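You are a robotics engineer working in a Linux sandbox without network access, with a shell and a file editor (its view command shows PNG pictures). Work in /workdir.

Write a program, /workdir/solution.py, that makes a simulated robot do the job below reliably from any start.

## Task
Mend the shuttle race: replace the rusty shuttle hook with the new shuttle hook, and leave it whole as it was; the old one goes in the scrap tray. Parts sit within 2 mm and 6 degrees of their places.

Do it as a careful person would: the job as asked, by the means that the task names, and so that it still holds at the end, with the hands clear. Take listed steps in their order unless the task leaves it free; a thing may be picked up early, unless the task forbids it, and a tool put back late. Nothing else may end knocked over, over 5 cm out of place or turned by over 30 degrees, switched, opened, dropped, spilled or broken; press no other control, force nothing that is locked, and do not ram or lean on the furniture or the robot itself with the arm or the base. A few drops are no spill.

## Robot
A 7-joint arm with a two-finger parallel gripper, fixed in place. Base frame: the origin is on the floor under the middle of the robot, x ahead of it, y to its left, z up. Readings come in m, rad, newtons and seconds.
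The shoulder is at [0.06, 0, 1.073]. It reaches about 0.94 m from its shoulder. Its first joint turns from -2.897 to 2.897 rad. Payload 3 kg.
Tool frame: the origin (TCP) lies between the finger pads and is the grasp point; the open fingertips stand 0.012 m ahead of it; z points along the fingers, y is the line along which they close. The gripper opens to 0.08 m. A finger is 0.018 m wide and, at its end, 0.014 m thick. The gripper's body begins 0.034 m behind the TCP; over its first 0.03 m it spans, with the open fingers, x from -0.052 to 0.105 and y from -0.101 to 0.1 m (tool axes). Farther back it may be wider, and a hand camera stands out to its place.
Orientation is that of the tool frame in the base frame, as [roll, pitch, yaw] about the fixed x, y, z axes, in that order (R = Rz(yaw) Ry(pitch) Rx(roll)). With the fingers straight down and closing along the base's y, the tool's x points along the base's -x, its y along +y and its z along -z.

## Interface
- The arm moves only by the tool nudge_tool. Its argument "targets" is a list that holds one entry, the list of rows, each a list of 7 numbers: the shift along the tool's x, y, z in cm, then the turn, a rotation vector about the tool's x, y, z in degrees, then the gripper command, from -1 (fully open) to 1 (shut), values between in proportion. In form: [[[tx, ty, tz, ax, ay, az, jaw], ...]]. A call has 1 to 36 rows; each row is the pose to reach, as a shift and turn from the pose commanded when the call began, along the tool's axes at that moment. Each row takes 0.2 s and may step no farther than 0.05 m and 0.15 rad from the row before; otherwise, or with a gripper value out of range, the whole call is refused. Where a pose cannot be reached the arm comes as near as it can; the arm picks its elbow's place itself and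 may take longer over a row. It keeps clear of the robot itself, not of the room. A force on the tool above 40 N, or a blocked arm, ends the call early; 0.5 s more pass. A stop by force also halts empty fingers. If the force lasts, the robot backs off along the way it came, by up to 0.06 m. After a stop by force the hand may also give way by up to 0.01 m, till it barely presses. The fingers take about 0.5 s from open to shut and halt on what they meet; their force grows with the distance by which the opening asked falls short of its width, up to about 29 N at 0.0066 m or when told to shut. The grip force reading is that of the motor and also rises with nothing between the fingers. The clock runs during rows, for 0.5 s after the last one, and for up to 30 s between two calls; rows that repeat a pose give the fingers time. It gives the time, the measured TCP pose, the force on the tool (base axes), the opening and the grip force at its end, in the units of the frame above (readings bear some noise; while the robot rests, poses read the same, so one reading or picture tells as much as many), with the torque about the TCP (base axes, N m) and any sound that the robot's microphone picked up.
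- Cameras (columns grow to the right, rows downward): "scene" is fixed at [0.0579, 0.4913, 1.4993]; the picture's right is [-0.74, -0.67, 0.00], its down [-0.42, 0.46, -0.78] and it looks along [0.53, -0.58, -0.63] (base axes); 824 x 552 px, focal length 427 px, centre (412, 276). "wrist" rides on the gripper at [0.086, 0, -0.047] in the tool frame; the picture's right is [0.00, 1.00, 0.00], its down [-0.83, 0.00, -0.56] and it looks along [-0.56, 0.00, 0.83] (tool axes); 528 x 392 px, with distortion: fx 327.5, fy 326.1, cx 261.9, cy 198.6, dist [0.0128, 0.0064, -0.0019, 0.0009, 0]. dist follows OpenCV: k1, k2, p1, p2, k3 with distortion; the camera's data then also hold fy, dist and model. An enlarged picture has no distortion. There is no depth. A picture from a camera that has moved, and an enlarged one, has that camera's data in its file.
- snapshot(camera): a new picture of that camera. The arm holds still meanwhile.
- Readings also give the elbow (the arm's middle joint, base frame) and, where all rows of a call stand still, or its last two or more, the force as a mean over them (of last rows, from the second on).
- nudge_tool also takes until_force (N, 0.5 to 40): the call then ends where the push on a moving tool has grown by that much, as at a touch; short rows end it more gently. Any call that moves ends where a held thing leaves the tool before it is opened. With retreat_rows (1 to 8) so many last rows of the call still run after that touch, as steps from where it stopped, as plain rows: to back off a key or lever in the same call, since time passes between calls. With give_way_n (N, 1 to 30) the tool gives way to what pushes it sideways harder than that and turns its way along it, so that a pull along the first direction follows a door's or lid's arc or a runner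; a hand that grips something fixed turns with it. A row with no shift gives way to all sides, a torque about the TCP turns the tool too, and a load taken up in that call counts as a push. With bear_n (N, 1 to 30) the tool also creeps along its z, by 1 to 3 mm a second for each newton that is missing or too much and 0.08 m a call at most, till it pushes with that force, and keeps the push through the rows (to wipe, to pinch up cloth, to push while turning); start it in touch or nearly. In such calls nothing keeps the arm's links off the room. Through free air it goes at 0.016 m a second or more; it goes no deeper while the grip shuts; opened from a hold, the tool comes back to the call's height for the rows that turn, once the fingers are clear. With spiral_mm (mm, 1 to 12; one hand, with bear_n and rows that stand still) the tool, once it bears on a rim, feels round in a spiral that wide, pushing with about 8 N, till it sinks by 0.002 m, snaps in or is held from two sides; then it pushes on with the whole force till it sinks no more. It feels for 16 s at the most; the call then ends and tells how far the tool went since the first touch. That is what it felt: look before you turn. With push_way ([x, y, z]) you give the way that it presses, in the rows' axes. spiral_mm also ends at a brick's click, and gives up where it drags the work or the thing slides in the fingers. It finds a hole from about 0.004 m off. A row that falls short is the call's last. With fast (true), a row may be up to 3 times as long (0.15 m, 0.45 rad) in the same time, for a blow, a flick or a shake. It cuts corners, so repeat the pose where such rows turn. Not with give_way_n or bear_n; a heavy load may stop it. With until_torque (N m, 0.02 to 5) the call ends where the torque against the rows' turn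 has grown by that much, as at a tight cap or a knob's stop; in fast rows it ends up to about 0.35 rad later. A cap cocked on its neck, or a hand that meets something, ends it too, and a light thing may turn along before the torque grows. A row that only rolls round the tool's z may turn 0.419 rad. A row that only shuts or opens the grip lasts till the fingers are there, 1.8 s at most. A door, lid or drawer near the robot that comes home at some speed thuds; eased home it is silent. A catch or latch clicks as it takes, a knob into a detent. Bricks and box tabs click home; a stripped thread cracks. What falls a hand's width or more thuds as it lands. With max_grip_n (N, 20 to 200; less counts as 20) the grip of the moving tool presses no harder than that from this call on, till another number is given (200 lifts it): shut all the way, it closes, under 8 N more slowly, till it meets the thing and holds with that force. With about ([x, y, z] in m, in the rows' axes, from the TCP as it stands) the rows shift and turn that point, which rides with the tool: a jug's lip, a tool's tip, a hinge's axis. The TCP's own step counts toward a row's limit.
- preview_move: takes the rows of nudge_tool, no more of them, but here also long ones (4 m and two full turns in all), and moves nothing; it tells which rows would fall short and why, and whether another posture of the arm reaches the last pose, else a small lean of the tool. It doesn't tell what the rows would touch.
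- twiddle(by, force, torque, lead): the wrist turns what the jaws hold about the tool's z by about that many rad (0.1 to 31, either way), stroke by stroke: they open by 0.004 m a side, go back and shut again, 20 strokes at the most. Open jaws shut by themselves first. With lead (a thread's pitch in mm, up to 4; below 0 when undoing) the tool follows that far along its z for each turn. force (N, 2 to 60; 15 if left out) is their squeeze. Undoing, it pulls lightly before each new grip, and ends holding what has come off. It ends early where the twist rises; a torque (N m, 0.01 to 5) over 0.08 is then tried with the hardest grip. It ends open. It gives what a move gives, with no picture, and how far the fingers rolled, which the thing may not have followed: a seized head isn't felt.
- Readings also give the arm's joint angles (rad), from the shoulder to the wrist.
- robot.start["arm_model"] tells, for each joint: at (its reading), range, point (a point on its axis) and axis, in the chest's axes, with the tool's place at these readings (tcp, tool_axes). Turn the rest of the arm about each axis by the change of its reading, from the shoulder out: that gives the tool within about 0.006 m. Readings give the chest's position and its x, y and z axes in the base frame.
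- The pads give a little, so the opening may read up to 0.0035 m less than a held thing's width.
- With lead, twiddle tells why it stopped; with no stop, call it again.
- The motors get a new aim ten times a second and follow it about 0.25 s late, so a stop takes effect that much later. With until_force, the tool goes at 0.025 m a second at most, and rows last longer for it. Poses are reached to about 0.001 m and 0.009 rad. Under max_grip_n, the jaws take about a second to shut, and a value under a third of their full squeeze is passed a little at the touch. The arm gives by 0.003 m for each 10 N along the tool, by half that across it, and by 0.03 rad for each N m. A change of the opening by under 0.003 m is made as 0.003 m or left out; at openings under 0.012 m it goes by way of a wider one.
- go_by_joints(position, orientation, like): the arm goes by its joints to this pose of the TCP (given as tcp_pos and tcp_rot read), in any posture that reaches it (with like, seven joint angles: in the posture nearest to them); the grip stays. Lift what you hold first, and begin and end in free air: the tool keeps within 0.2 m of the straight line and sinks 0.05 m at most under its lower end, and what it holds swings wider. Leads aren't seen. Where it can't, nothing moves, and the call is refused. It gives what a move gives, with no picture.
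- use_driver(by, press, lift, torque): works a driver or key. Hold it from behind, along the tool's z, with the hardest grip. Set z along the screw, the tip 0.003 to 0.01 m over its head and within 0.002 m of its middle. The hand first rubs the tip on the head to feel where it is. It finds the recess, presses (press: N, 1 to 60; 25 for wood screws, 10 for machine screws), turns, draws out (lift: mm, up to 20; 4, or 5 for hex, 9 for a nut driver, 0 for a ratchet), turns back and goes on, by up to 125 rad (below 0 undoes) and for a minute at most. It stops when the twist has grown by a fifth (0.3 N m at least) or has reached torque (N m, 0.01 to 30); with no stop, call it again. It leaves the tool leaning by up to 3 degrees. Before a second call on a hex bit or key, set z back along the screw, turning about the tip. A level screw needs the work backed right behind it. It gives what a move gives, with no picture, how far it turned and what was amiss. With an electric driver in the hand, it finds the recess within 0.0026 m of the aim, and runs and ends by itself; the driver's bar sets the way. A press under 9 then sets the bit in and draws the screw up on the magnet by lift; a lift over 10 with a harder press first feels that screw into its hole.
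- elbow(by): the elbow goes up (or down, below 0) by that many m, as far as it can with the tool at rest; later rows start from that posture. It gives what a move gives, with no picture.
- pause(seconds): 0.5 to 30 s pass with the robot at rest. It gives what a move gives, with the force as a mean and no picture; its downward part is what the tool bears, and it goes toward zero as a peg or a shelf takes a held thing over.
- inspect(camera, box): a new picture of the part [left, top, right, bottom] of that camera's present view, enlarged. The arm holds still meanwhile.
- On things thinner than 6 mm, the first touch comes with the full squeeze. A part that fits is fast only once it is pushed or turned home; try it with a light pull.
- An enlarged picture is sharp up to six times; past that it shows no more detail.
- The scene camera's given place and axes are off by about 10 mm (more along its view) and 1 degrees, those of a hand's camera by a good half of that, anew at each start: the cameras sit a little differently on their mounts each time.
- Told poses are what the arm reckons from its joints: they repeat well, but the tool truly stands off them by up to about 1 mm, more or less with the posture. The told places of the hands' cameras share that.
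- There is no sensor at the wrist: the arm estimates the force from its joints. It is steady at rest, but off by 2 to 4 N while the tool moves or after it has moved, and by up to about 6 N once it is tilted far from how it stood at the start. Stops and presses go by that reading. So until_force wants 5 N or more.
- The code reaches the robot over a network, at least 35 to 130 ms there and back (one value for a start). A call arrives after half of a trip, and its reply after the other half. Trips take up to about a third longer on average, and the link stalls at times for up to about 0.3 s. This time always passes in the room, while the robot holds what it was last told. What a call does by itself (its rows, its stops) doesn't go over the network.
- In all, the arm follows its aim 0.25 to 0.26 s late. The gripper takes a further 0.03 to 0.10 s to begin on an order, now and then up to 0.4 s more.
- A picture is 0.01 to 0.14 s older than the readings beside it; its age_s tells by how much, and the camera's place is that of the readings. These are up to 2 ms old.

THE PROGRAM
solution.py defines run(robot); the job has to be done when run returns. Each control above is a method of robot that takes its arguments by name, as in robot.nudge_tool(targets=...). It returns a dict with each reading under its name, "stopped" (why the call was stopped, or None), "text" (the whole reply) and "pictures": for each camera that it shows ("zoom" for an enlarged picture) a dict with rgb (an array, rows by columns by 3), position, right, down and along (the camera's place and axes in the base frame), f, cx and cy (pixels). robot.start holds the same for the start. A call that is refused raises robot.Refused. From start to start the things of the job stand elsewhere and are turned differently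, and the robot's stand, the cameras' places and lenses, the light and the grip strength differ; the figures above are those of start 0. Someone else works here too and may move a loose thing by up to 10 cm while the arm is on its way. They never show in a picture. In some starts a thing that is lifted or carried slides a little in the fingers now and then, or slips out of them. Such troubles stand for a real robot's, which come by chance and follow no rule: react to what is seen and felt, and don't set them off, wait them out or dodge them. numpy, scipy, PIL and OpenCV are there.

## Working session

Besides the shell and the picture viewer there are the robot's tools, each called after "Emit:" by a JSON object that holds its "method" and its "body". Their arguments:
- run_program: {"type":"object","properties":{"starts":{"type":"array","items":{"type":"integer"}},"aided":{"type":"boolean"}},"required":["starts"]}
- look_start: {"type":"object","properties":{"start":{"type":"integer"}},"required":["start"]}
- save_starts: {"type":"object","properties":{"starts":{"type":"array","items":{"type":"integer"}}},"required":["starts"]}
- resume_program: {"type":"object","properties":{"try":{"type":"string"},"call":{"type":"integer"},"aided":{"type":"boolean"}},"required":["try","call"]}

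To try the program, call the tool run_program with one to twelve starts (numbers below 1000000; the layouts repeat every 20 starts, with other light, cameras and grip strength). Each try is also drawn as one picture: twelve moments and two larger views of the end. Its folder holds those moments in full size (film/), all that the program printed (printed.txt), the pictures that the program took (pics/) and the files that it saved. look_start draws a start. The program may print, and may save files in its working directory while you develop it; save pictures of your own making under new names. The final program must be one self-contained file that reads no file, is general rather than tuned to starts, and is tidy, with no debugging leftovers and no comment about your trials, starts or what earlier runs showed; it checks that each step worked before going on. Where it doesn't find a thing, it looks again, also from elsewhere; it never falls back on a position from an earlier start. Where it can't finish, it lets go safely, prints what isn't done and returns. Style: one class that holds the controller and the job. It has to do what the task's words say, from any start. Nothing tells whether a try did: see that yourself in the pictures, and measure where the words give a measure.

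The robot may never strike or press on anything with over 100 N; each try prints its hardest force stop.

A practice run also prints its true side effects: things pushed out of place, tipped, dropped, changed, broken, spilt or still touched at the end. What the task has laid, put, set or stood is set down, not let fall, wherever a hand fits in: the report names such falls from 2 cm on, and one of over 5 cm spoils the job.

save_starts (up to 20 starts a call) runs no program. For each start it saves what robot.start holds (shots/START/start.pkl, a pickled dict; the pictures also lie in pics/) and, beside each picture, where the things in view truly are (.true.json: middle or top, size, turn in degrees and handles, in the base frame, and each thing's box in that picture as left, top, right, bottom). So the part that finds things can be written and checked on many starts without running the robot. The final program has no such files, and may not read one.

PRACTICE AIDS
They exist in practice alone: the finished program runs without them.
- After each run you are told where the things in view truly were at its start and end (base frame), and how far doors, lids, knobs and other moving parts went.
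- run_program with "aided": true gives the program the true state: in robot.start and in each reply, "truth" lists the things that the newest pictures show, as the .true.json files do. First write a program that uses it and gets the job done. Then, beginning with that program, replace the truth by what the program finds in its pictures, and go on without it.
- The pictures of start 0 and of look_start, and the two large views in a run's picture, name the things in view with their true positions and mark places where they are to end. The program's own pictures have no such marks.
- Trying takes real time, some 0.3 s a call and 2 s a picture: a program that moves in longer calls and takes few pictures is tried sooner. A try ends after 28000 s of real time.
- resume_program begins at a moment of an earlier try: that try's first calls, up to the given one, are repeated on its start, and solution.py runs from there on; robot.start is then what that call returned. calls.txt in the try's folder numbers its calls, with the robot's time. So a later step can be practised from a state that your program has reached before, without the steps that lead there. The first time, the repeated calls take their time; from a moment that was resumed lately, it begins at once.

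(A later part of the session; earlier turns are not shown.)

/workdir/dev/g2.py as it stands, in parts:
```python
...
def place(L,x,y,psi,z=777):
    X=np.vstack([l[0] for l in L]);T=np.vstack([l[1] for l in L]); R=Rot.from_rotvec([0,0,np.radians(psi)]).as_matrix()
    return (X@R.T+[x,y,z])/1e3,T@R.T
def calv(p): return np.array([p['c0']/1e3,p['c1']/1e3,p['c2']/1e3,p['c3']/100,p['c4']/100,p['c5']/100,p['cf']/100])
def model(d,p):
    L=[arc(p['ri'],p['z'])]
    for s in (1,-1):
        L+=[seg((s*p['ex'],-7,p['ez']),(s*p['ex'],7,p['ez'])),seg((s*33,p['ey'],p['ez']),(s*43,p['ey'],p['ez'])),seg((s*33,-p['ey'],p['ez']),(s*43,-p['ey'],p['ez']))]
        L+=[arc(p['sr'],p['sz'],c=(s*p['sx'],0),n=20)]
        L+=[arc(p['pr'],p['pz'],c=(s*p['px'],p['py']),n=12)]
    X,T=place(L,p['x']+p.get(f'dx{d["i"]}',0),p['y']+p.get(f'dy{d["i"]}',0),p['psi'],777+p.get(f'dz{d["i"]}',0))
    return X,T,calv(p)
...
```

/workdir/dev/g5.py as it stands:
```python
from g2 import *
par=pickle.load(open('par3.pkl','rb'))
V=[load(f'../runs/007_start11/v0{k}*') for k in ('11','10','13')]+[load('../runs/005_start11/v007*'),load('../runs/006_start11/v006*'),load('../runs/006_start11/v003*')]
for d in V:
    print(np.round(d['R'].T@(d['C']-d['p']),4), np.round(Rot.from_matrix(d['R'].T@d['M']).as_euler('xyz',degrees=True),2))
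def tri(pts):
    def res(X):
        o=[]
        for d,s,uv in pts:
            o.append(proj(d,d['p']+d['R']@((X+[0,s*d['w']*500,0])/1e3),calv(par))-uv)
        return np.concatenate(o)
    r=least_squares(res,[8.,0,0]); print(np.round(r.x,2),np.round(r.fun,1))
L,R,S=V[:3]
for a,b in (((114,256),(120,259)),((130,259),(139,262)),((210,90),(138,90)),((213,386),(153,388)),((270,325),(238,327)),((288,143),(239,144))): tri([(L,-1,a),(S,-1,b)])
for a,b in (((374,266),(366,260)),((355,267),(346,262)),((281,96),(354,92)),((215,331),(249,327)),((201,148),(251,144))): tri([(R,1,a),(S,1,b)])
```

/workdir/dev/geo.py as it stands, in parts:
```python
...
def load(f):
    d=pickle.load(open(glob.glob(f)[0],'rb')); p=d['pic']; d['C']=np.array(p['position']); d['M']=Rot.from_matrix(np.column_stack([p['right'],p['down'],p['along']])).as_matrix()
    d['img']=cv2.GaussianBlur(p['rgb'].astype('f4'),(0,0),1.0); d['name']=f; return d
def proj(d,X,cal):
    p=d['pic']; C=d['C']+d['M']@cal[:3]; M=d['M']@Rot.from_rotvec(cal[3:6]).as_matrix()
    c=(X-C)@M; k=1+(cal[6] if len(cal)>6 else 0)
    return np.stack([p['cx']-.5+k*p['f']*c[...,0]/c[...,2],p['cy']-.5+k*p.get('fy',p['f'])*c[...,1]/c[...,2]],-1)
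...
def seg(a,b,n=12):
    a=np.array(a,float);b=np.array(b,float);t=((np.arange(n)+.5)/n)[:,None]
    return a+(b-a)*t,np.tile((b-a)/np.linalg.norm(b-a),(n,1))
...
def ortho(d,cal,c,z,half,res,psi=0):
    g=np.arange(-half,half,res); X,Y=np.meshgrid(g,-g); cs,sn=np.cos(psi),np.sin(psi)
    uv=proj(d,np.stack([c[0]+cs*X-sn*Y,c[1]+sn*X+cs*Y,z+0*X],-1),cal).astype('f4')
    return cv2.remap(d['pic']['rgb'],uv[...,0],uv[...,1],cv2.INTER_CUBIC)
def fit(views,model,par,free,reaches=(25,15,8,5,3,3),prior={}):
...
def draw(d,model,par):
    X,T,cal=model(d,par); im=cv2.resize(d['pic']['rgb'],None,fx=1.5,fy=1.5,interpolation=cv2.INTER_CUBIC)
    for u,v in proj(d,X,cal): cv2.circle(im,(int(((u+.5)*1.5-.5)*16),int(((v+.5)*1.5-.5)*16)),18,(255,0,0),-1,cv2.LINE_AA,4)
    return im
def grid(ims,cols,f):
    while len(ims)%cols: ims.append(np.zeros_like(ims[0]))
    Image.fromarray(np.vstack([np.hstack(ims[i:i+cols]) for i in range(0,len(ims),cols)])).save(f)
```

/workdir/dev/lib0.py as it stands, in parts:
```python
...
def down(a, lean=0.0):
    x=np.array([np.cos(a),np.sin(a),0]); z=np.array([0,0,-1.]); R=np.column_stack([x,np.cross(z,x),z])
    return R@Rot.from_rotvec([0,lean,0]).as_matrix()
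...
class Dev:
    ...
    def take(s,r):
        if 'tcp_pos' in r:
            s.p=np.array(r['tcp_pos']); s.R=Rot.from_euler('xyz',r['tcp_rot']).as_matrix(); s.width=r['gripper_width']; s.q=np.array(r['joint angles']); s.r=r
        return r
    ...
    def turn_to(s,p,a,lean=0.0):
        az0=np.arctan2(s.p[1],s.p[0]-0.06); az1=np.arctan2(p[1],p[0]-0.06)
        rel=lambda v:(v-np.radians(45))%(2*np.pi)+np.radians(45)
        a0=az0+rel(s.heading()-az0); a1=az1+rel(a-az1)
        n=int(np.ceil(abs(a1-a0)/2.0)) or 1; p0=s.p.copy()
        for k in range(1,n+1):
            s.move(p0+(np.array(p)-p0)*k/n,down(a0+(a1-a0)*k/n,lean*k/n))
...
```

```bash
cd /workdir/dev; cat > g6.py <<'E'
from geo import *
import sys
V=[load(f) for f in sorted(glob.glob('../runs/009_start11/v*.pkl'))]
d0=V[0]; R=d0['R']; cal=np.zeros(6)
cmd=np.zeros((len(V),3)); k=3
for ax,ds in ((0,[0.3]*5+[-0.3]*7),(1,[0.3]*4+[-0.3]*5),(2,[0.3]*3+[-0.3]*3)):
    for x in ds: cmd[k:,ax]+=x; k+=1
g0=cv2.cvtColor(d0['img'],cv2.COLOR_RGB2GRAY); X=np.array([0.1166,0.7008,0.821])
for d,c in zip(V,cmd):
    g=cv2.cvtColor(d['img'],cv2.COLOR_RGB2GRAY); W=np.eye(2,3,dtype='f4')
    cc,W=cv2.findTransformECC(g0,g,W,cv2.MOTION_AFFINE,(3,60,1e-6),None,5)
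    u0=proj(d0,X,cal); seen=W@[*u0,1]-u0; pred=proj(d,X,cal)-u0; k=150/d['pic']['f']
    tc=d['C']-d['M']@(d0['M'].T@(d0['C']-d0['p']))
    print('cmd',np.round(c,1),'read',np.round(R.T@(d['p']-d0['p'])*1e3,1),'camTCP',np.round(R.T@(tc-d0['p'])*1e3,2),'rot',np.round(Rot.from_matrix(d['M']@d0['M'].T).as_rotvec(degrees=True),2),'seen',np.round(seen*k,2),'pred',np.round(pred*k,2))
E
python3 g6.py
```

```text
cmd [0. 0. 0.] read [0. 0. 0.] camTCP [-0. -0. -0.] rot [0. 0. 0.] seen [ 0. -0.] pred [0. 0.]
cmd [0. 0. 0.] read [0. 0. 0.] camTCP [-0. -0. -0.] rot [0. 0. 0.] seen [ 0.   -0.01] pred [0. 0.]
cmd [0. 0. 0.] read [0. 0. 0.] camTCP [-0. -0. -0.] rot [-0.  0. -0.] seen [ 0.   -0.02] pred [ 0. -0.]
cmd [0.3 0.  0. ] read [-0.  -0.   0.1] camTCP [-0. -0. -0.] rot [-0.  0. -0.] seen [-0.02  0.02] pred [ 0. -0.]
cmd [0.6 0.  0. ] read [-0.  -0.   0.1] camTCP [-0.  0. -0.] rot [-0.  0. -0.] seen [-0.01 -0.01] pred [-0.01 -0.01]
cmd [0.9 0.  0. ] read [0.6 1.1 0.3] camTCP [0.64 0.84 0.07] rot [-0.02  0.02 -0.  ] seen [-0.87  0.54] pred [-0.89  0.54]
cmd [1.2 0.  0. ] read [0.6 1.  0.2] camTCP [ 0.65  0.75 -0.02] rot [-0.01  0.02  0.  ] seen [-0.79  0.51] pred [-0.79  0.51]
cmd [1.5 0.  0. ] read [1.6 0.3 0. ] camTCP [1.39 0.07 0.09] rot [-0.    0.01 -0.  ] seen [-0.13  1.15] pred [-0.08  1.19]
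cmd [1.2 0.  0. ] read [1.6 0.4 0. ] camTCP [1.29 0.17 0.09] rot [-0.    0.01 -0.  ] seen [-0.16  1.11] pred [-0.18  1.11]
cmd [0.9 0.  0. ] read [0.7 1.  0.3] camTCP [0.74 0.97 0.09] rot [-0.01  0.01  0.02] seen [-0.88  0.53] pred [-1.01  0.66]
cmd [0.6 0.  0. ] read [0.8 0.9 0.2] camTCP [ 0.74  0.97 -0.01] rot [-0.    0.01  0.01] seen [-0.82  0.54] pred [-1.   0.6]
cmd [0.3 0.  0. ] read [0.3 0.1 0. ] camTCP [0.28 0.24 0.09] rot [0.   0.01 0.02] seen [-0.04  0.1 ] pred [-0.24  0.28]
cmd [-0.  0.  0.] read [0.3 0.2 0. ] camTCP [0.37 0.34 0.18] rot [0.01 0.01 0.01] seen [-0.08  0.12] pred [-0.34  0.41]
cmd [-0.3  0.   0. ] read [-0.5  1.2  0.2] camTCP [-0.77  0.8   0.26] rot [-0.02  0.03  0.02] seen [-0.8  -0.46] pred [-0.84 -0.51]
cmd [-0.6  0.   0. ] read [-0.5  1.1  0.1] camTCP [-0.67  0.79  0.26] rot [-0.02  0.03  0.01] seen [-0.75 -0.42] pred [-0.83 -0.42]
cmd [-0.6  0.3  0. ] read [-0.5  1.1  0.1] camTCP [-0.67  0.79  0.26] rot [-0.02  0.03  0.01] seen [-0.76 -0.44] pred [-0.84 -0.42]
cmd [-0.6  0.6  0. ] read [-0.5  1.1  0.1] camTCP [-0.67  0.79  0.26] rot [-0.02  0.03  0.01] seen [-0.77 -0.44] pred [-0.84 -0.42]
cmd [-0.6  0.9  0. ] read [-0.4  1.1  0.1] camTCP [-0.67  0.8   0.26] rot [-0.01  0.03  0.01] seen [-0.76 -0.42] pred [-0.84 -0.42]
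cmd [-0.6  1.2  0. ] read [-1.2  1.5  0.1] camTCP [-1.3   1.64  0.29] rot [-0.01  0.01  0.  ] seen [-1.47 -1.03] pred [-1.71 -0.9 ]
cmd [-0.6  0.9  0. ] read [-1.1  1.5  0. ] camTCP [-1.2   1.64  0.29] rot [-0.02  0.01 -0.  ] seen [-1.46 -0.96] pred [-1.73 -0.83]
cmd [-0.6  0.6  0. ] read [-0.5  1.1  0.2] camTCP [-0.56  0.79  0.27] rot [-0.01  0.02  0.01] seen [-0.81 -0.31] pred [-0.83 -0.32]
cmd [-0.6  0.3  0. ] read [-0.6  1.1  0.2] camTCP [-0.66  0.79  0.17] rot [0.   0.02 0.02] seen [-0.81 -0.41] pred [-0.81 -0.46]
cmd [-0.6 -0.   0. ] read [-0.5  1.1  0.2] camTCP [-0.66  0.79  0.17] rot [0.   0.02 0.02] seen [-0.8  -0.38] pred [-0.81 -0.46]
cmd [-0.6 -0.3  0. ] read [-0.7  0.7  0.2] camTCP [-0.83  0.29  0.17] rot [-0.01  0.02  0.02] seen [-0.33 -0.56] pred [-0.31 -0.61]
cmd [-0.6 -0.3  0.3] read [-0.6  0.7  0. ] camTCP [-0.73  0.28 -0.03] rot [0.   0.02 0.01] seen [-0.29 -0.59] pred [-0.28 -0.65]
cmd [-0.6 -0.3  0.6] read [-0.6  0.7  0. ] camTCP [-0.83  0.28  0.07] rot [-0.    0.02  0.02] seen [-0.32 -0.56] pred [-0.29 -0.67]
cmd [-0.6 -0.3  0.9] read [-0.6  0.8  1. ] camTCP [-0.82  0.28  1.09] rot [-0.01  0.01  0.01] seen [-0.35  0.06] pred [-0.29 -0.02]
cmd [-0.6 -0.3  0.6] read [-0.6  0.8  0.9] camTCP [-0.82  0.27  1.09] rot [-0.    0.01  0.01] seen [-0.32 -0.01] pred [-0.28 -0.02]
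cmd [-0.6 -0.3  0.3] read [-0.6  0.6 -0.2] camTCP [-0.73  0.37 -0.02] rot [-0.01  0.01  0.  ] seen [-0.32 -0.55] pred [-0.39 -0.63]
cmd [-0.6 -0.3 -0. ] read [-0.5  0.6 -0.2] camTCP [-0.73  0.37  0.09] rot [-0.01  0.01  0.  ] seen [-0.34 -0.51] pred [-0.39 -0.56]
cmd [-0.6 -0.3 -0. ] read [-0.7  0.2 -0.4] camTCP [-1.02  0.06 -0.43] rot [-0.02  0.02  0.  ] seen [-0.05 -1.02] pred [-0.08 -1.14]
cmd [-0.6 -0.3 -0. ] read [-1.1  0.4 -0. ] camTCP [-1.12  0.26  0.09] rot [-0.01  0.01  0.01] seen [-0.25 -0.85] pred [-0.27 -0.89]
cmd [-0.6 -0.3 -0. ] read [-1.2 -0.1 -0.6] camTCP [-1.1  -0.23 -0.62] rot [-0.02  0.01  0.01] seen [ 0.29 -1.27] pred [ 0.21 -1.31]
cmd [-0.6 -0.3 -0. ] read [-1.1 -0.1 -0.6] camTCP [-1.09 -0.25 -0.61] rot [-0.    0.01  0.01] seen [ 0.28 -1.24] pred [ 0.25 -1.3 ]
cmd [-0.6 -0.3 -0. ] read [-0.6  0.3  0.2] camTCP [-0.92  0.1   0.37] rot [-0.04  0.02  0.01] seen [-0.1  -0.61] pred [-0.14 -0.55]
cmd [-0.6 -0.3 -0. ] read [-0.5  0.3 -0.1] camTCP [-0.81 -0.05 -0.01] rot [-0.    0.01 -0.  ] seen [ 0.02 -0.67] pred [ 0.05 -0.69]
cmd [-0.6 -0.3 -0. ] read [-0.9  0.6  0.2] camTCP [-1.02  0.3   0.5 ] rot [-0.03 -0.    0.02] seen [-0.32 -0.5 ] pred [-0.34 -0.54]
cmd [-0.6 -0.3 -0. ] read [-0.8  0.5 -0. ] camTCP [-0.92  0.25  0.29] rot [-0.    0.01 -0.  ] seen [-0.23 -0.59] pred [-0.26 -0.6 ]
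```

```bash
cd /workdir; cat > dev/e7.py <<'E'
def run(robot):
    s=Dev(robot); s.jaw=-1
    b=s.truth['race block']; B=np.array([*b['centre'][:2],0.82]); psi=np.radians(b['yaw'])
    a=psi-np.pi/2; R=down(0.0); T=np.array([B[0],B[1],0.89])
    s.turn_to(T,0.0); s.take(robot.pause(seconds=1))
    def where():
        p=robot.inspect(camera='wrist',box=[162,130,362,280])['pictures']['zoom']
        M=np.column_stack([p['right'],p['down'],p['along']]); Rt=M@(Rot.from_euler('xyz',[-34.22,0,90],degrees=True).as_matrix().T)
        return p['position']-Rt@[0.0858,0,-0.0473],Rt
    for kw in ({},dict(give_way_n=30),dict(until_force=10),dict(fast=True)):
        p0,R0=where(); c=0; print(kw)
        for d in [0.025]*10+[-0.025]*6:
            row=[d]+[0.0]*5+[-1.0]; c+=d*10
            s.take(robot.nudge_tool(targets=[[row,row]],**kw)); p,Rt=where()
            print(f'  {c:.2f}',np.round(R0.T@(p-p0)*1e3,2),np.round(Rot.from_matrix(R0.T@Rt).as_rotvec(degrees=True),2),s.r['time'])
    p0,R0=where(); c=0
    for d in [0.15]*8:
        row=[0,0,0,0,d,0,-1.0]; c+=d
        s.take(robot.nudge_tool(targets=[[row,row]])); p,Rt=where()
        print(f'  {c:.2f}',np.round(R0.T@(p-p0)*1e3,2),np.round(Rot.from_matrix(R0.T@Rt).as_rotvec(degrees=True),2),s.r['time'])
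E
cat dev/lib0.py dev/e7.py > solution.py
```

```text
(no output)
```

Emit:
{"method": "run_program", "body": {"starts": [2], "aided": true}}

```text
start 2: the program ran to its end; ended at 89 s after 152 calls; force stops 0; side effects: none; picture: runs/010_start2/film.png
truly, at the start (base frame, m): race block middle [0.023, 0.701, 0.804], turned 99.0 degrees; new shuttle hook middle [0.018, 0.822, 0.784], turned -125.0 degrees; race ring middle [0.023, 0.701, 0.816], turned 99.0 degrees; bobbin case middle [0.011, 0.699, 0.823], turned 99.0 degrees; rusty shuttle hook middle [0.019, 0.7, 0.82], turned 99.0 degrees; race scrap top [0.069, 0.567, 0.781], turned 148.0 degrees
truly, at the end (base frame, m): race block middle [0.023, 0.701, 0.804], turned 99.0 degrees; new shuttle hook middle [0.018, 0.822, 0.784], turned -125.0 degrees; race ring middle [0.023, 0.701, 0.816], turned 99.0 degrees; bobbin case middle [0.011, 0.699, 0.823], turned 99.0 degrees; rusty shuttle hook middle [0.019, 0.7, 0.82], turned 99.0 degrees; thread spool middle [-0.106, 0.712, 0.809], turned 18.0 degrees; thread spool middle [-0.106, 0.664, 0.809], turned -136.0 degrees; thread spool middle [-0.106, 0.616, 0.809], turned -88.0 degrees; scrap tray middle [0.069, 0.567, 0.787], turned 148.0 degrees; thread spool middle [-0.154, 0.712, 0.809], turned 135.0 degrees; spool rack middle [-0.13, 0.64, 0.798], turned -90.0 degrees; thread spool middle [-0.154, 0.664, 0.809], turned -127.0 degrees; thread spool middle [-0.154, 0.616, 0.809], turned -171.0 degrees; tailor's chalk middle [-0.119, 0.83, 0.778], turned -70.0 degrees; button middle [-0.244, 0.637, 0.777], turned -87.0 degrees; button dish middle [-0.25, 0.81, 0.79], turned -90.0 degrees
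1.2
  1.25 [ 0.69  0.9  -0.01] [ 0.   -0.01 -0.01] 32.3
  1.50 [ 0.69  0.9  -0.01] [ 0.   -0.01 -0.01] 33.4
  1.75 [ 0.69  0.9  -0.01] [ 0.   -0.01 -0.01] 34.5
  2.00 [ 1.49  0.56 -0.09] [ 0.03 -0.    0.01] 35.5
  2.25 [1.4  0.58 0.12] [0.   0.01 0.01] 36.6
  2.50 [1.4  0.58 0.12] [0.   0.01 0.01] 37.8
  2.25 [1.4  0.59 0.12] [0.01 0.01 0.  ] 38.9
  2.00 [1.4  0.59 0.12] [0.01 0.01 0.  ] 40.0
  1.75 [1.4  0.58 0.12] [0.   0.01 0.  ] 41.1
  1.50 [1.4  0.59 0.12] [0.01 0.01 0.  ] 42.2
  1.25 [1.4  0.58 0.12] [0.   0.01 0.01] 43.4
  1.00 [1.4  0.58 0.12] [0.   0.01 0.  ] 44.5
{'until_force': 10}
  0.25 [ 0.  0. -0.] [ 0. -0. -0.] 45.7
  0.50 [ 0.  0. -0.] [ 0.   -0.   -0.01] 46.9
  0.75 [ 0.  0. -0.] [ 0. -0. -0.] 48.0
  1.00 [ 0.  0. -0.] [ 0.   -0.   -0.01] 49.2
  1.25 [ 0.  0. -0.] [ 0.   -0.   -0.01] 50.3
  1.50 [ 0.  0. -0.] [ 0. -0. -0.] 51.4
  1.75 [ 0.  0. -0.] [ 0.   -0.   -0.01] 52.5
  2.00 [ 0.5  -0.11 -0.02] [ 0.   -0.01  0.  ] 53.6
  2.25 [ 0.5  0.  -0. ] [ 0.   -0.   -0.01] 54.7
  2.50 [ 0.5  0.  -0. ] [ 0.   -0.   -0.01] 55.8
  2.25 [ 0.5  0.  -0. ] [ 0.   -0.   -0.01] 56.9
  2.00 [ 0.5   0.01 -0.  ] [-0.   -0.   -0.01] 58.0
  1.75 [ 0.5  0.  -0. ] [ 0.   -0.   -0.01] 59.1
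  1.50 [ 0.5   0.01 -0.  ] [-0.   -0.   -0.01] 60.2
  1.25 [ 0.5   0.01 -0.  ] [-0.   -0.   -0.01] 61.3
  1.00 [ 0.5  0.  -0. ] [ 0.   -0.   -0.01] 62.4
{'fast': True}
  0.25 [0. 0. 0.] [-0.01  0.    0.  ] 63.6
  0.50 [0.   0.01 0.  ] [-0.  0. -0.] 64.7
  0.75 [0.   0.01 0.  ] [-0.  0. -0.] 65.8
  1.00 [0. 0. 0.] [-0. -0. -0.] 67.0
  1.25 [0. 0. 0.] [-0. -0. -0.] 68.1
  1.50 [0. 0. 0.] [-0.  0.  0.] 69.1
  1.75 [ 1.39 -0.29  0.09] [-0.   -0.01 -0.  ] 70.3
  2.00 [ 1.29 -0.29  0.09] [-0.   -0.01 -0.  ] 71.3
  2.25 [ 1.29 -0.29  0.09] [-0.   -0.01 -0.01] 72.5
  2.50 [ 1.29 -0.29  0.09] [-0.   -0.01 -0.01] 73.5
  2.25 [ 1.29 -0.29  0.09] [-0.   -0.01 -0.01] 74.7
  2.00 [ 1.29 -0.29  0.09] [-0.   -0.01 -0.01] 75.8
  1.75 [ 1.29 -0.29  0.09] [-0.   -0.01 -0.01] 76.8
  1.50 [ 1.29 -0.29  0.09] [-0.   -0.01 -0.01] 78.0
  1.25 [-0.09 -0.02 -0.01] [ 0.01 -0.    0.01] 79.0
  1.00 [-0.1  -0.02 -0.01] [ 0.01 -0.01  0.01] 80.2
  0.15 [0. 0. 0.] [-0. -0.  0.] 81.4
  0.30 [0. 0. 0.] [ 0.    0.   -0.01] 82.5
  0.45 [ 0.1 -0.   0. ] [-0. -0.  0.] 83.8
  0.60 [0. 0. 0.] [-0. -0. -0.] 84.9
  0.75 [-0.1   0.08 -0.05] [ 0.05  0.71 -0.02] 86.0
  0.90 [-0.11  0.08  0.05] [ 0.05  0.7  -0.02] 87.1
  1.05 [-0.11  0.08  0.05] [ 0.05  0.7  -0.02] 88.2
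  1.20 [-0.11  0.08 -0.05] [ 0.05  0.7  -0.02] 89.3
```

```bash
cd /workdir; cat runs/010_start2/printed.txt | cut -c1-100
```

```text
move [0.201  0.5288 1.009 ] err mm [-0.8  0.3  0.4] deg [ 0.17 -0.03  0.15] F [0.2, 1.7, 1.2] w 0.08
move [0.023 0.701 0.89 ] err mm [ 0.7 -0.2 -0.5] deg [-0.21 -0.17 -0.23] F [0.6, 1.2, 0.8] w 0.08 q 
{}
  0.25 [-0. -0.  0.] [-0.  0.  0.] 9.6
  0.50 [ 0.1 -0.   0. ] [ 0. -0. -0.] 10.7
  0.75 [-0. -0.  0.] [-0.  0.  0.] 11.9
  1.00 [ 0.1 -0.   0. ] [-0. -0.  0.] 13.1
  1.25 [ 0.52 -0.78 -0.06] [ 0.    0.03 -0.01] 14.1
  1.50 [ 0.52 -0.78 -0.06] [ 0.    0.03 -0.01] 15.3
  1.75 [ 1.21 -0.21 -0.08] [-0.02  0.01  0.01] 16.4
  2.00 [ 1.21 -0.21 -0.08] [-0.02  0.01  0.02] 17.7
  2.25 [ 1.21 -0.21 -0.08] [-0.02  0.01  0.02] 18.8
  2.50 [ 1.21 -0.21 -0.08] [-0.02  0.01  0.02] 19.9
  2.25 [ 1.21 -0.21 -0.08] [-0.02  0.01  0.02] 21.0
  2.00 [ 1.21 -0.21 -0.08] [-0.02  0.01  0.02] 22.1
  1.75 [ 1.21 -0.21 -0.08] [-0.02  0.01  0.02] 23.2
  1.50 [ 1.21 -0.21 -0.08] [-0.02  0.01  0.01] 24.4
  1.25 [ 1.21 -0.21 -0.08] [-0.02  0.01  0.01] 25.6
  1.00 [ 0.71 -0.9  -0.08] [ 0.    0.01 -0.01] 26.7
{'give_way_n': 30}
  0.25 [-0.   -0.01 -0.  ] [ 0.01 -0.    0.  ] 27.9
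  0.50 [0. 0. 0.] [ 0. -0.  0.] 29.0
  0.75 [ 0.69  0.9  -0.01] [ 0.   -0.01 -0.01] 30.1
  1.00 [ 0.69  0.9  -0.01] [ 0.   -0.01 -0.01] 31.2
  1.25 [ 0.69  0.9  -0.01] [ 0.   -0.01 -0.01] 32.3
  1.50 [ 0.69  0.9  -0.01] [ 0.   -0.01 -0.01] 33.4
  1.75 [ 0.69  0.9  -0.01] [ 0.   -0.01 -0.01] 34.5
  2.00 [ 1.49  0.56 -0.09] [ 0.03 -0.    0.01] 35.5
  2.25 [1.4  0.58 0.12] [0.   0.01 0.01] 36.6
  2.50 [1.4  0.58 0.12] [0.   0.01 0.01] 37.8
  2.25 [1.4  0.59 0.12] [0.01 0.01 0.  ] 38.9
  2.00 [1.4  0.59 0.12] [0.01 0.01 0.  ] 40.0
  1.75 [1.4  0.58 0.12] [0.   0.01 0.  ] 41.1
  1.50 [1.4  0.59 0.12] [0.01 0.01 0.  ] 42.2
  1.25 [1.4  0.58 0.12] [0.   0.01 0.01] 43.4
  1.00 [1.4  0.58 0.12] [0.   0.01 0.  ] 44.5
{'until_force': 10}
  0.25 [ 0.  0. -0.] [ 0. -0. -0.] 45.7
  0.50 [ 0.  0. -0.] [ 0.   -0.   -0.01] 46.9
  0.75 [ 0.  0. -0.] [ 0. -0. -0.] 48.0
  1.00 [ 0.  0. -0.] [ 0.   -0.   -0.01] 49.2
  1.25 [ 0.  0. -0.] [ 0.   -0.   -0.01] 50.3
  1.50 [ 0.  0. -0.] [ 0. -0. -0.] 51.4
  1.75 [ 0.  0. -0.] [ 0.   -0.   -0.01] 52.5
  2.00 [ 0.5  -0.11 -0.02] [ 0.   -0.01  0.  ] 53.6
  2.25 [ 0.5  0.  -0. ] [ 0.   -0.   -0.01] 54.7
  2.50 [ 0.5  0.  -0. ] [ 0.   -0.   -0.01] 55.8
  2.25 [ 0.5  0.  -0. ] [ 0.   -0.   -0.01] 56.9
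  2.00 [ 0.5   0.01 -0.  ] [-0.   -0.   -0.01] 58.0
  1.75 [ 0.5  0.  -0. ] [ 0.   -0.   -0.01] 59.1
  1.50 [ 0.5   0.01 -0.  ] [-0.   -0.   -0.01] 60.2
  1.25 [ 0.5   0.01 -0.  ] [-0.   -0.   -0.01] 61.3
  1.00 [ 0.5  0.  -0. ] [ 0.   -0.   -0.01] 62.4
{'fast': True}
  0.25 [0. 0. 0.] [-0.01  0.    0.  ] 63.6
  0.50 [0.   0.01 0.  ] [-0.  0. -0.] 64.7
  0.75 [0.   0.01 0.  ] [-0.  0. -0.] 65.8
  1.00 [0. 0. 0.] [-0. -0. -0.] 67.0
  1.25 [0. 0. 0.] [-0. -0. -0.] 68.1
  1.50 [0. 0. 0.] [-0.  0.  0.] 69.1
  1.75 [ 1.39 -0.29  0.09] [-0.   -0.01 -0.  ] 70.3
  2.00 [ 1.29 -0.29  0.09] [-0.   -0.01 -0.  ] 71.3
  2.25 [ 1.29 -0.29  0.09] [-0.   -0.01 -0.01] 72.5
  2.50 [ 1.29 -0.29  0.09] [-0.   -0.01 -0.01] 73.5
  2.25 [ 1.29 -0.29  0.09] [-0.   -0.01 -0.01] 74.7
  2.00 [ 1.29 -0.29  0.09] [-0.   -0.01 -0.01] 75.8
  1.75 [ 1.29 -0.29  0.09] [-0.   -0.01 -0.01] 76.8
  1.50 [ 1.29 -0.29  0.09] [-0.   -0.01 -0.01] 78.0
  1.25 [-0.09 -0.02 -0.01] [ 0.01 -0.    0.01] 79.0
  1.00 [-0.1  -0.02 -0.01] [ 0.01 -0.01  0.01] 80.2
  0.15 [0. 0. 0.] [-0. -0.  0.] 81.4
  0.30 [0. 0. 0.] [ 0.    0.   -0.01] 82.5
  0.45 [ 0.1 -0.   0. ] [-0. -0.  0.] 83.8
  0.60 [0. 0. 0.] [-0. -0. -0.] 84.9
  0.75 [-0.1   0.08 -0.05] [ 0.05  0.71 -0.02] 86.0
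  0.90 [-0.11  0.08  0.05] [ 0.05  0.7  -0.02] 87.1
  1.05 [-0.11  0.08  0.05] [ 0.05  0.7  -0.02] 88.2
  1.20 [-0.11  0.08 -0.05] [ 0.05  0.7  -0.02] 89.3
```

```bash
cd /workdir/dev; cat >> geo.py <<'E'
MOUNT_R=Rot.from_euler('xyz',[-34.2,0,90],degrees=True).as_matrix(); MOUNT_P=np.array([0.0857,0,-0.0473])
_load=load
def load(f):
    d=_load(f); d['R']=d['M']@MOUNT_R.T; d['p']=d['C']-d['R']@MOUNT_P; return d
E
python3 g5.py | tail -11; cat > g7.py <<'E'
from g2 import *
par=pickle.load(open('par3.pkl','rb'))
Bv=V
Fv=[load(f'../runs/007_start11/v0{k}*') for k in ('11','10','13')]+[load('../runs/005_start11/v007*'),load('../runs/006_start11/v006*'),load('../runs/006_start11/v003*')]
Fv[0]['w']=Fv[1]['w']=0.08
for i,d in enumerate(Fv): d['fi']=i
def fmodel(d,p):
    h=d['w']*500+p.get(f'h{d["fi"]}',0); L=[]
    for s,k in ((1,'r'),(-1,'l')):
        g=lambda n:p[n+k]
        L+=[seg((8.75,s*(h+g('ya')),-4.5),(8.75,s*(h+g('yb')),8),14),   # pad / finger on the side face
            seg((8.75,s*(h+1),g('zb')),(8.75,s*(h+6),g('zc')),8),   # back edge of pad
            seg((7,s*(h+g('yc')),-7.0),(-5,s*(h+g('yd')),-7.0),12), # pad / finger on the back face
            seg((8.75,s*(h+2),g('zt')),(8.75,s*(h+7),g('zu')),8)]
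    X=np.vstack([l[0] for l in L]);T=np.vstack([l[1] for l in L])
    return d['p']+(X+[p['fx'],p['fy'],0])@d['R'].T/1e3,T@d['R'].T,calv(p)
both=lambda d,p:fmodel(d,p) if 'fi' in d else model(d,p)
if __name__=='__main__':
    for k in 'rl': par.update({'ya'+k:8.,'yb'+k:8.,'zb'+k:-6.5,'zc'+k:-6.5,'yc'+k:6.7,'yd'+k:6.7,'zt'+k:11.,'zu'+k:11.})
    par.update(fx=0,fy=0,h3=0,h4=0,h5=0)
    G=[n+k for k in 'rl' for n in ('ya','yb','zb','zc','yc','yd','zt','zu')]
    par=fit(Fv,fmodel,par,['fx','fy','zbr','zbl','zcr','zcl','ztr','ztl','zur','zul'],reaches=(20,12))
    par=fit(Fv,fmodel,par,G+['fx','h3','h4','h5'],reaches=(12,8,5,3))
    print({k:round(float(par[k]),2) for k in G+['fx','fy','h3','h4','h5']})
    pickle.dump(par,open('par7.pkl','wb'))
    grid([draw(Fv[i],fmodel,par)[:588] for i in (0,1,2,3)],2,'a.png')
E
python3 g7.py
```

```text
[10.33 -7.97 -6.35] [ 0.  -0.1 -0.   0.1]
[10.52 -6.69 -6.66] [ 0.  -0.1 -0.   0.1]
[10.46 -8.03  6.81] [ 0.  -1.4 -0.   1.4]
[-6.01 -6.57 -6.56] [ 0.  -0.4 -0.   0.4]
[ 1.79 -0.31 -6.22] [ 0.  -0.5 -0.   0.5]
[10.24 -0.38  2.39] [ 0. -1. -0.  1.]
[10.69  8.08 -6.54] [ 0.  -0.3 -0.   0.3]
[10.71  6.77 -6.66] [-0.   0.2  0.  -0.2]
[10.46  8.15  6.95] [-0.   0.6  0.  -0.6]
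[ 1.58  0.46 -6.03] [-0.   0.5  0.  -0.5]
[10.2   0.48  2.56] [-0.   0.7  0.  -0.6]
mad 0.8017652494128986 413
mad 0.20299594553592804 392
{'yar': 8.16, 'ybr': 8.11, 'zbr': -6.15, 'zcr': -6.16, 'ycr': 6.6, 'ydr': 6.56, 'ztr': 8.76, 'zur': 8.85, 'yal': 8.09, 'ybl': 8.15, 'zbl': -6.18, 'zcl': -6.19, 'ycl': 6.65, 'ydl': 6.64, 'ztl': 8.5, 'zul': 8.64, 'fx': 1.53, 'fy': 0.06, 'h3': 0.7, 'h4': 0.14, 'h5': 0.74}
```

View /workdir/dev/a.png

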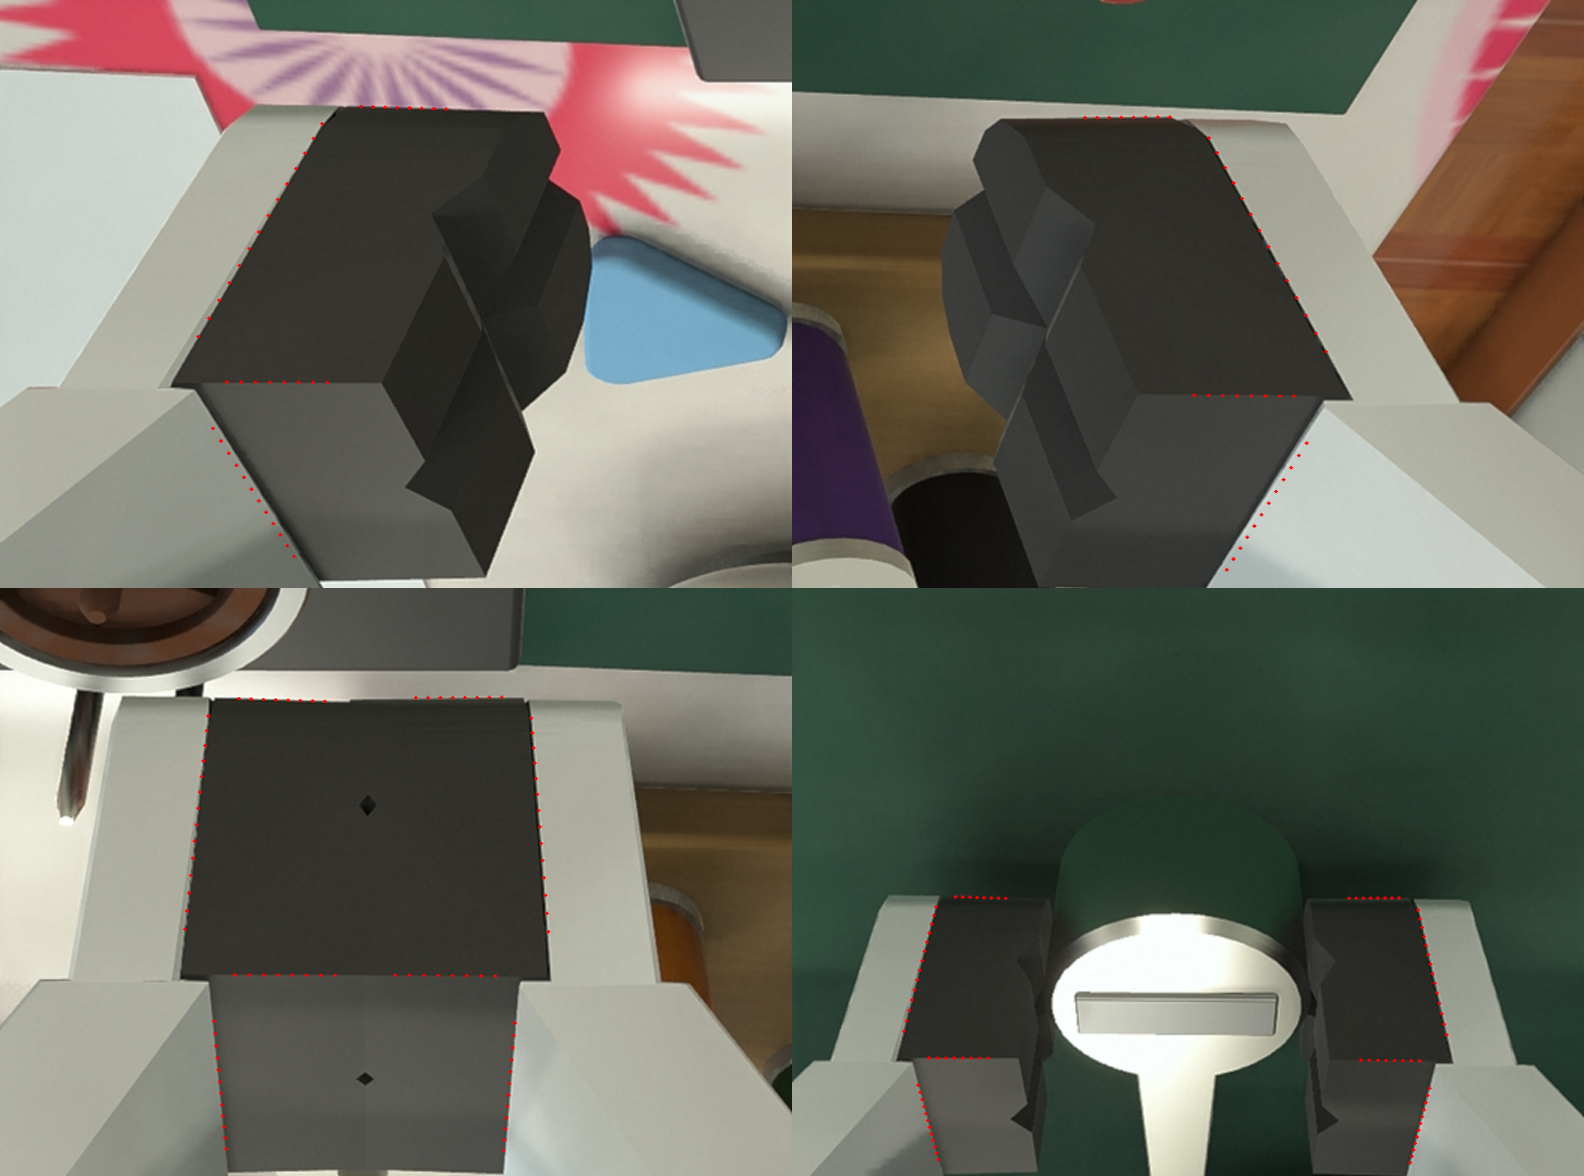

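```bash
cd /workdir/dev; cat > g8.py <<'E'
from g7 import *
par=pickle.load(open('par7.pkl','rb')); cal=calv(par)
def o(f,c,z,half,psi):
    im=ortho(load(f),cal,np.array(c)/1e3,(777+z)/1e3,half/1e3,half/1e3/270,np.radians(psi))[:540,:540].copy(); im=(255*(im/255.)**0.8).astype('u1')
    for k in range(-40,41,5):
        j=int(round(270+k/half*270))
        if 0<=j<540: im[j,::(3 if k else 1)*2]=(255,255,0); im[::(3 if k else 1)*2,j]=(255,255,0); cv2.putText(im,str(k),(j,10),0,.35,(255,255,0)); cv2.putText(im,str(-k),(0,j),0,.35,(255,255,0))
    return im
r='../runs/007_start11/'
grid([o(r+'v003*',(116.9,700.8),40.5,26,93.4),o(r+'v023*',(247.2,654.7),4.5,26,-87),o(r+'v025*',(247.2,654.7),1.5,26,-87),
 o(r+'v014*',(222,754.5),14.5,40,93),o(r+'v017*',(209,610.5),12,15,93),o('../runs/006_start11/v013*',(116.9,700.8),40.5,26,93.4)],3,'a.png')
E
python3 g8.py
```

```text
(no output)
```

View /workdir/dev/a.png

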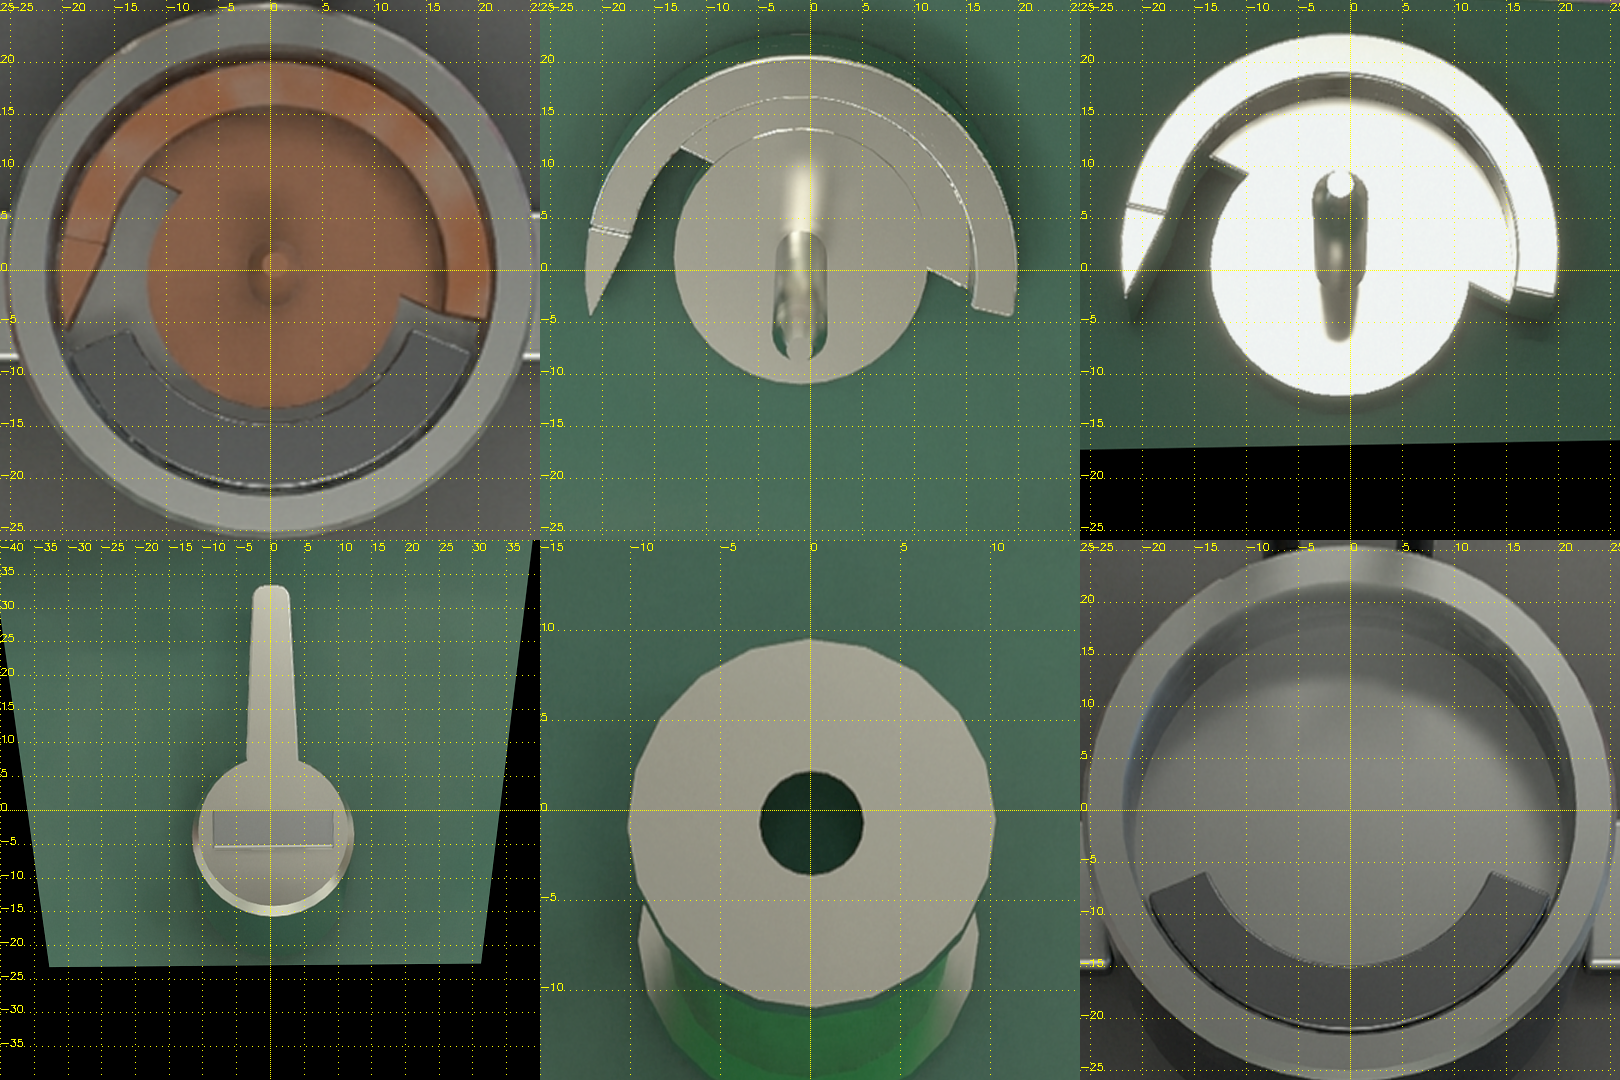

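```bash
cd /workdir/dev; cat > g9.py <<'E'
from g7 import *
import sys
base=pickle.load(open('par7.pkl','rb')); cal=calv(base)
r='../runs/007_start11/'
pol=lambda r,a,z:(r*np.cos(np.radians(a)),r*np.sin(np.radians(a)),z)
def run(files,geom,par,free,reaches=(10,6,4,3,3)):
    V=[load(f) for f in files]
    for i,d in enumerate(V): d['j']=i
    def m(d,p):
        j=d['j']; X,T=place(geom(p,d),p[f'x{j}'],p[f'y{j}'],p[f'psi{j}'],777+p[f'z{j}']); return X,T,cal
    P=[];pr={}
    for j in range(len(V)):
        for k in ('x','y','psi'): par[f'{k}{j}']=par[k]; P.append(f'{k}{j}')
        par[f'z{j}']=0; P.append(f'z{j}'); pr[f'z{j}']=(0,0.3); pr[f'psi{j}']=(par['psi'],2)
    par=fit(V,m,par,P,reaches=(20,12,8),prior=pr)
    par=fit(V,m,par,P+free,reaches=reaches,prior=pr)
    print({k:round(float(par[k]),2) for k in free+P}); return [draw(d,m,par)[:588] for d in V]
def hook(p,d):
    zr,zf=p['zr'],p['zf']
    return [arc(p['ro'],zr,p['a0']+2,171,50),arc(p['ri'],zr,140,171,10),arc(p['ri'],zr,p['a0']+2,5,4),arc(p['rd'],zf,142,348,50),
      seg(pol(p['ri'],p['a0'],zr),pol(p['ro'],p['a0b'],zr),6),seg(pol(p['ri'],172,zr),pol(p['rt'],p['at'],zr),10),seg(pol(p['ro'],172,zr),pol(p['ro'],183,zr),5),seg(pol(p['ro'],183,zr),pol(p['rt'],p['at'],zr),5),
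      seg(pol(p['rd'],p['w0'],zf),pol(16.5,p['w1'],zf),6),seg(pol(p['rd'],p['w2'],zf),pol(16.5,p['w3'],zf),6),arc(p['rs'],p['zs'],n=12)]
ims=run([r+f'v0{k}*' for k in (23,24,25)]+[f'../runs/004_start11/v0{k}*' for k in ('09','10','11')],hook,dict(x=248.2,y=655.3,psi=-87,zr=4.5,zf=1.5,ro=20.9,ri=17,a0=-13,a0b=-13,rd=12.3,rt=20.9,at=194,w0=-6,w1=-11,w2=134,w3=138,rs=1.1,zs=14.5),
  'zr zf ro ri a0 a0b rd rt at w0 w1 w2 w3 rs zs'.split())
def case(p,d):
    z=p['zt']
    return [arc(p['rt'],z,112,428,50),seg((p['w0'],11.5,z),(p['w1'],35,z),16),seg((-p['w0'],11.5,z),(-p['w1'],35,z),16),seg((-1.5,p['l'],z),(1.5,p['l'],z),4),
      seg((-8,p['ly'],p['lz']),(8,p['ly'],p['lz'])),seg((-8,p['ly2'],p['lz']),(8,p['ly2'],p['lz'])),seg((p['lx'],-2,p['lz']),(p['lx'],2,p['lz']),5),seg((-p['lx'],-2,p['lz']),(-p['lx'],2,p['lz']),5)]
ims2=run([r+f'v0{k}*' for k in (14,15,16)],case,dict(x=225,y=755,psi=93,zt=14.5,rt=11.1,w0=3.8,w1=2.7,l=37,ly=2.5,ly2=-2.5,lz=15.3,lx=9),'zt rt w0 w1 l ly ly2 lz lx'.split())
def bob(p,d): return [arc(p['ro'],p['zt'],n=60),arc(p['ri'],p['zt'],n=24)]
ims3=run([r+f'v0{k}*' for k in (17,18,19)],bob,dict(x=209.7,y=610.5,psi=0,zt=12,ro=10.2,ri=2.9),'ro ri'.split())
def ring(p,d): return [arc(p['ro'],p['zo'],n=80),arc(p['ri'],10,n=60)]
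ims4=run([r+f'v0{k}*' for k in (20,21,22)],ring,dict(x=240.5,y=530,psi=0,zo=9.2,ro=29,ri=17.3),'ro ri zo'.split())
grid([ims[0],ims[4],ims2[0],ims2[2],ims3[0],ims4[0]],2,'a.png')
im=Image.open('a.png'); im.resize((im.width*3//4,im.height*3//4),Image.LANCZOS).save('a.png')
E
python3 g9.py
```

```text
mad 0.7736282927753084 977
mad 0.15497921258190248 981
{'zr': 5.01, 'zf': 2.84, 'ro': 20.61, 'ri': 16.55, 'a0': -7.96, 'a0b': -7.96, 'rd': 12.35, 'rt': 20.87, 'at': 197.42, 'w0': -2.21, 'w1': -7.45, 'w2': 138.04, 'w3': 143.36, 'rs': 1.1, 'zs': 15.12, 'x0': 247.95, 'y0': 655.61, 'psi0': -91.2, 'z0': 0.78, 'x1': 247.28, 'y1': 655.22, 'psi1': -91.21, 'z1': 0.0, 'x2': 247.05, 'y2': 655.71, 'psi2': -91.02, 'z2': -0.53, 'x3': 246.85, 'y3': 655.5, 'psi3': -91.07, 'z3': -0.47, 'x4': 247.37, 'y4': 654.95, 'psi4': -91.24, 'z4': 0.02, 'x5': 248.27, 'y5': 655.9, 'psi5': -91.22, 'z5': 0.78}
mad 0.3211976571704591 358
mad 0.1122301047571177 179
{'zt': 124.97, 'rt': 1.47, 'w0': 77834.16, 'w1': 59831.56, 'l': 75389.4, 'ly': 0.34, 'ly2': -0.35, 'lz': 125.07, 'lx': 1.18, 'x0': 291.5, 'y0': 757.98, 'psi0': 93.08, 'z0': 0.03, 'x1': 220.7, 'y1': 679.54, 'psi1': 93.58, 'z1': 0.0, 'x2': 143.66, 'y2': 751.78, 'psi2': 93.42, 'z2': -0.85}
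mad 0.2845124517043254 258
mad 0.1769140684758843 258
{'ro': 10.11, 'ri': 2.87, 'x0': 209.9, 'y0': 610.61, 'psi0': -0.0, 'z0': 0.29, 'x1': 209.44, 'y1': 610.28, 'psi1': 0.0, 'z1': -0.02, 'x2': 208.71, 'y2': 610.82, 'psi2': -0.0, 'z2': -0.05}
mad 0.6643596956785374 426
mad 0.12147763557914039 404
{'ro': 28.41, 'ri': 17.18, 'zo': 9.08, 'x0': 240.48, 'y0': 536.17, 'psi0': 0.0, 'z0': 0.53, 'x1': 240.08, 'y1': 535.61, 'psi1': -0.0, 'z1': -0.03, 'x2': 241.8, 'y2': 536.09, 'psi2': 0.0, 'z2': -2.82}
```

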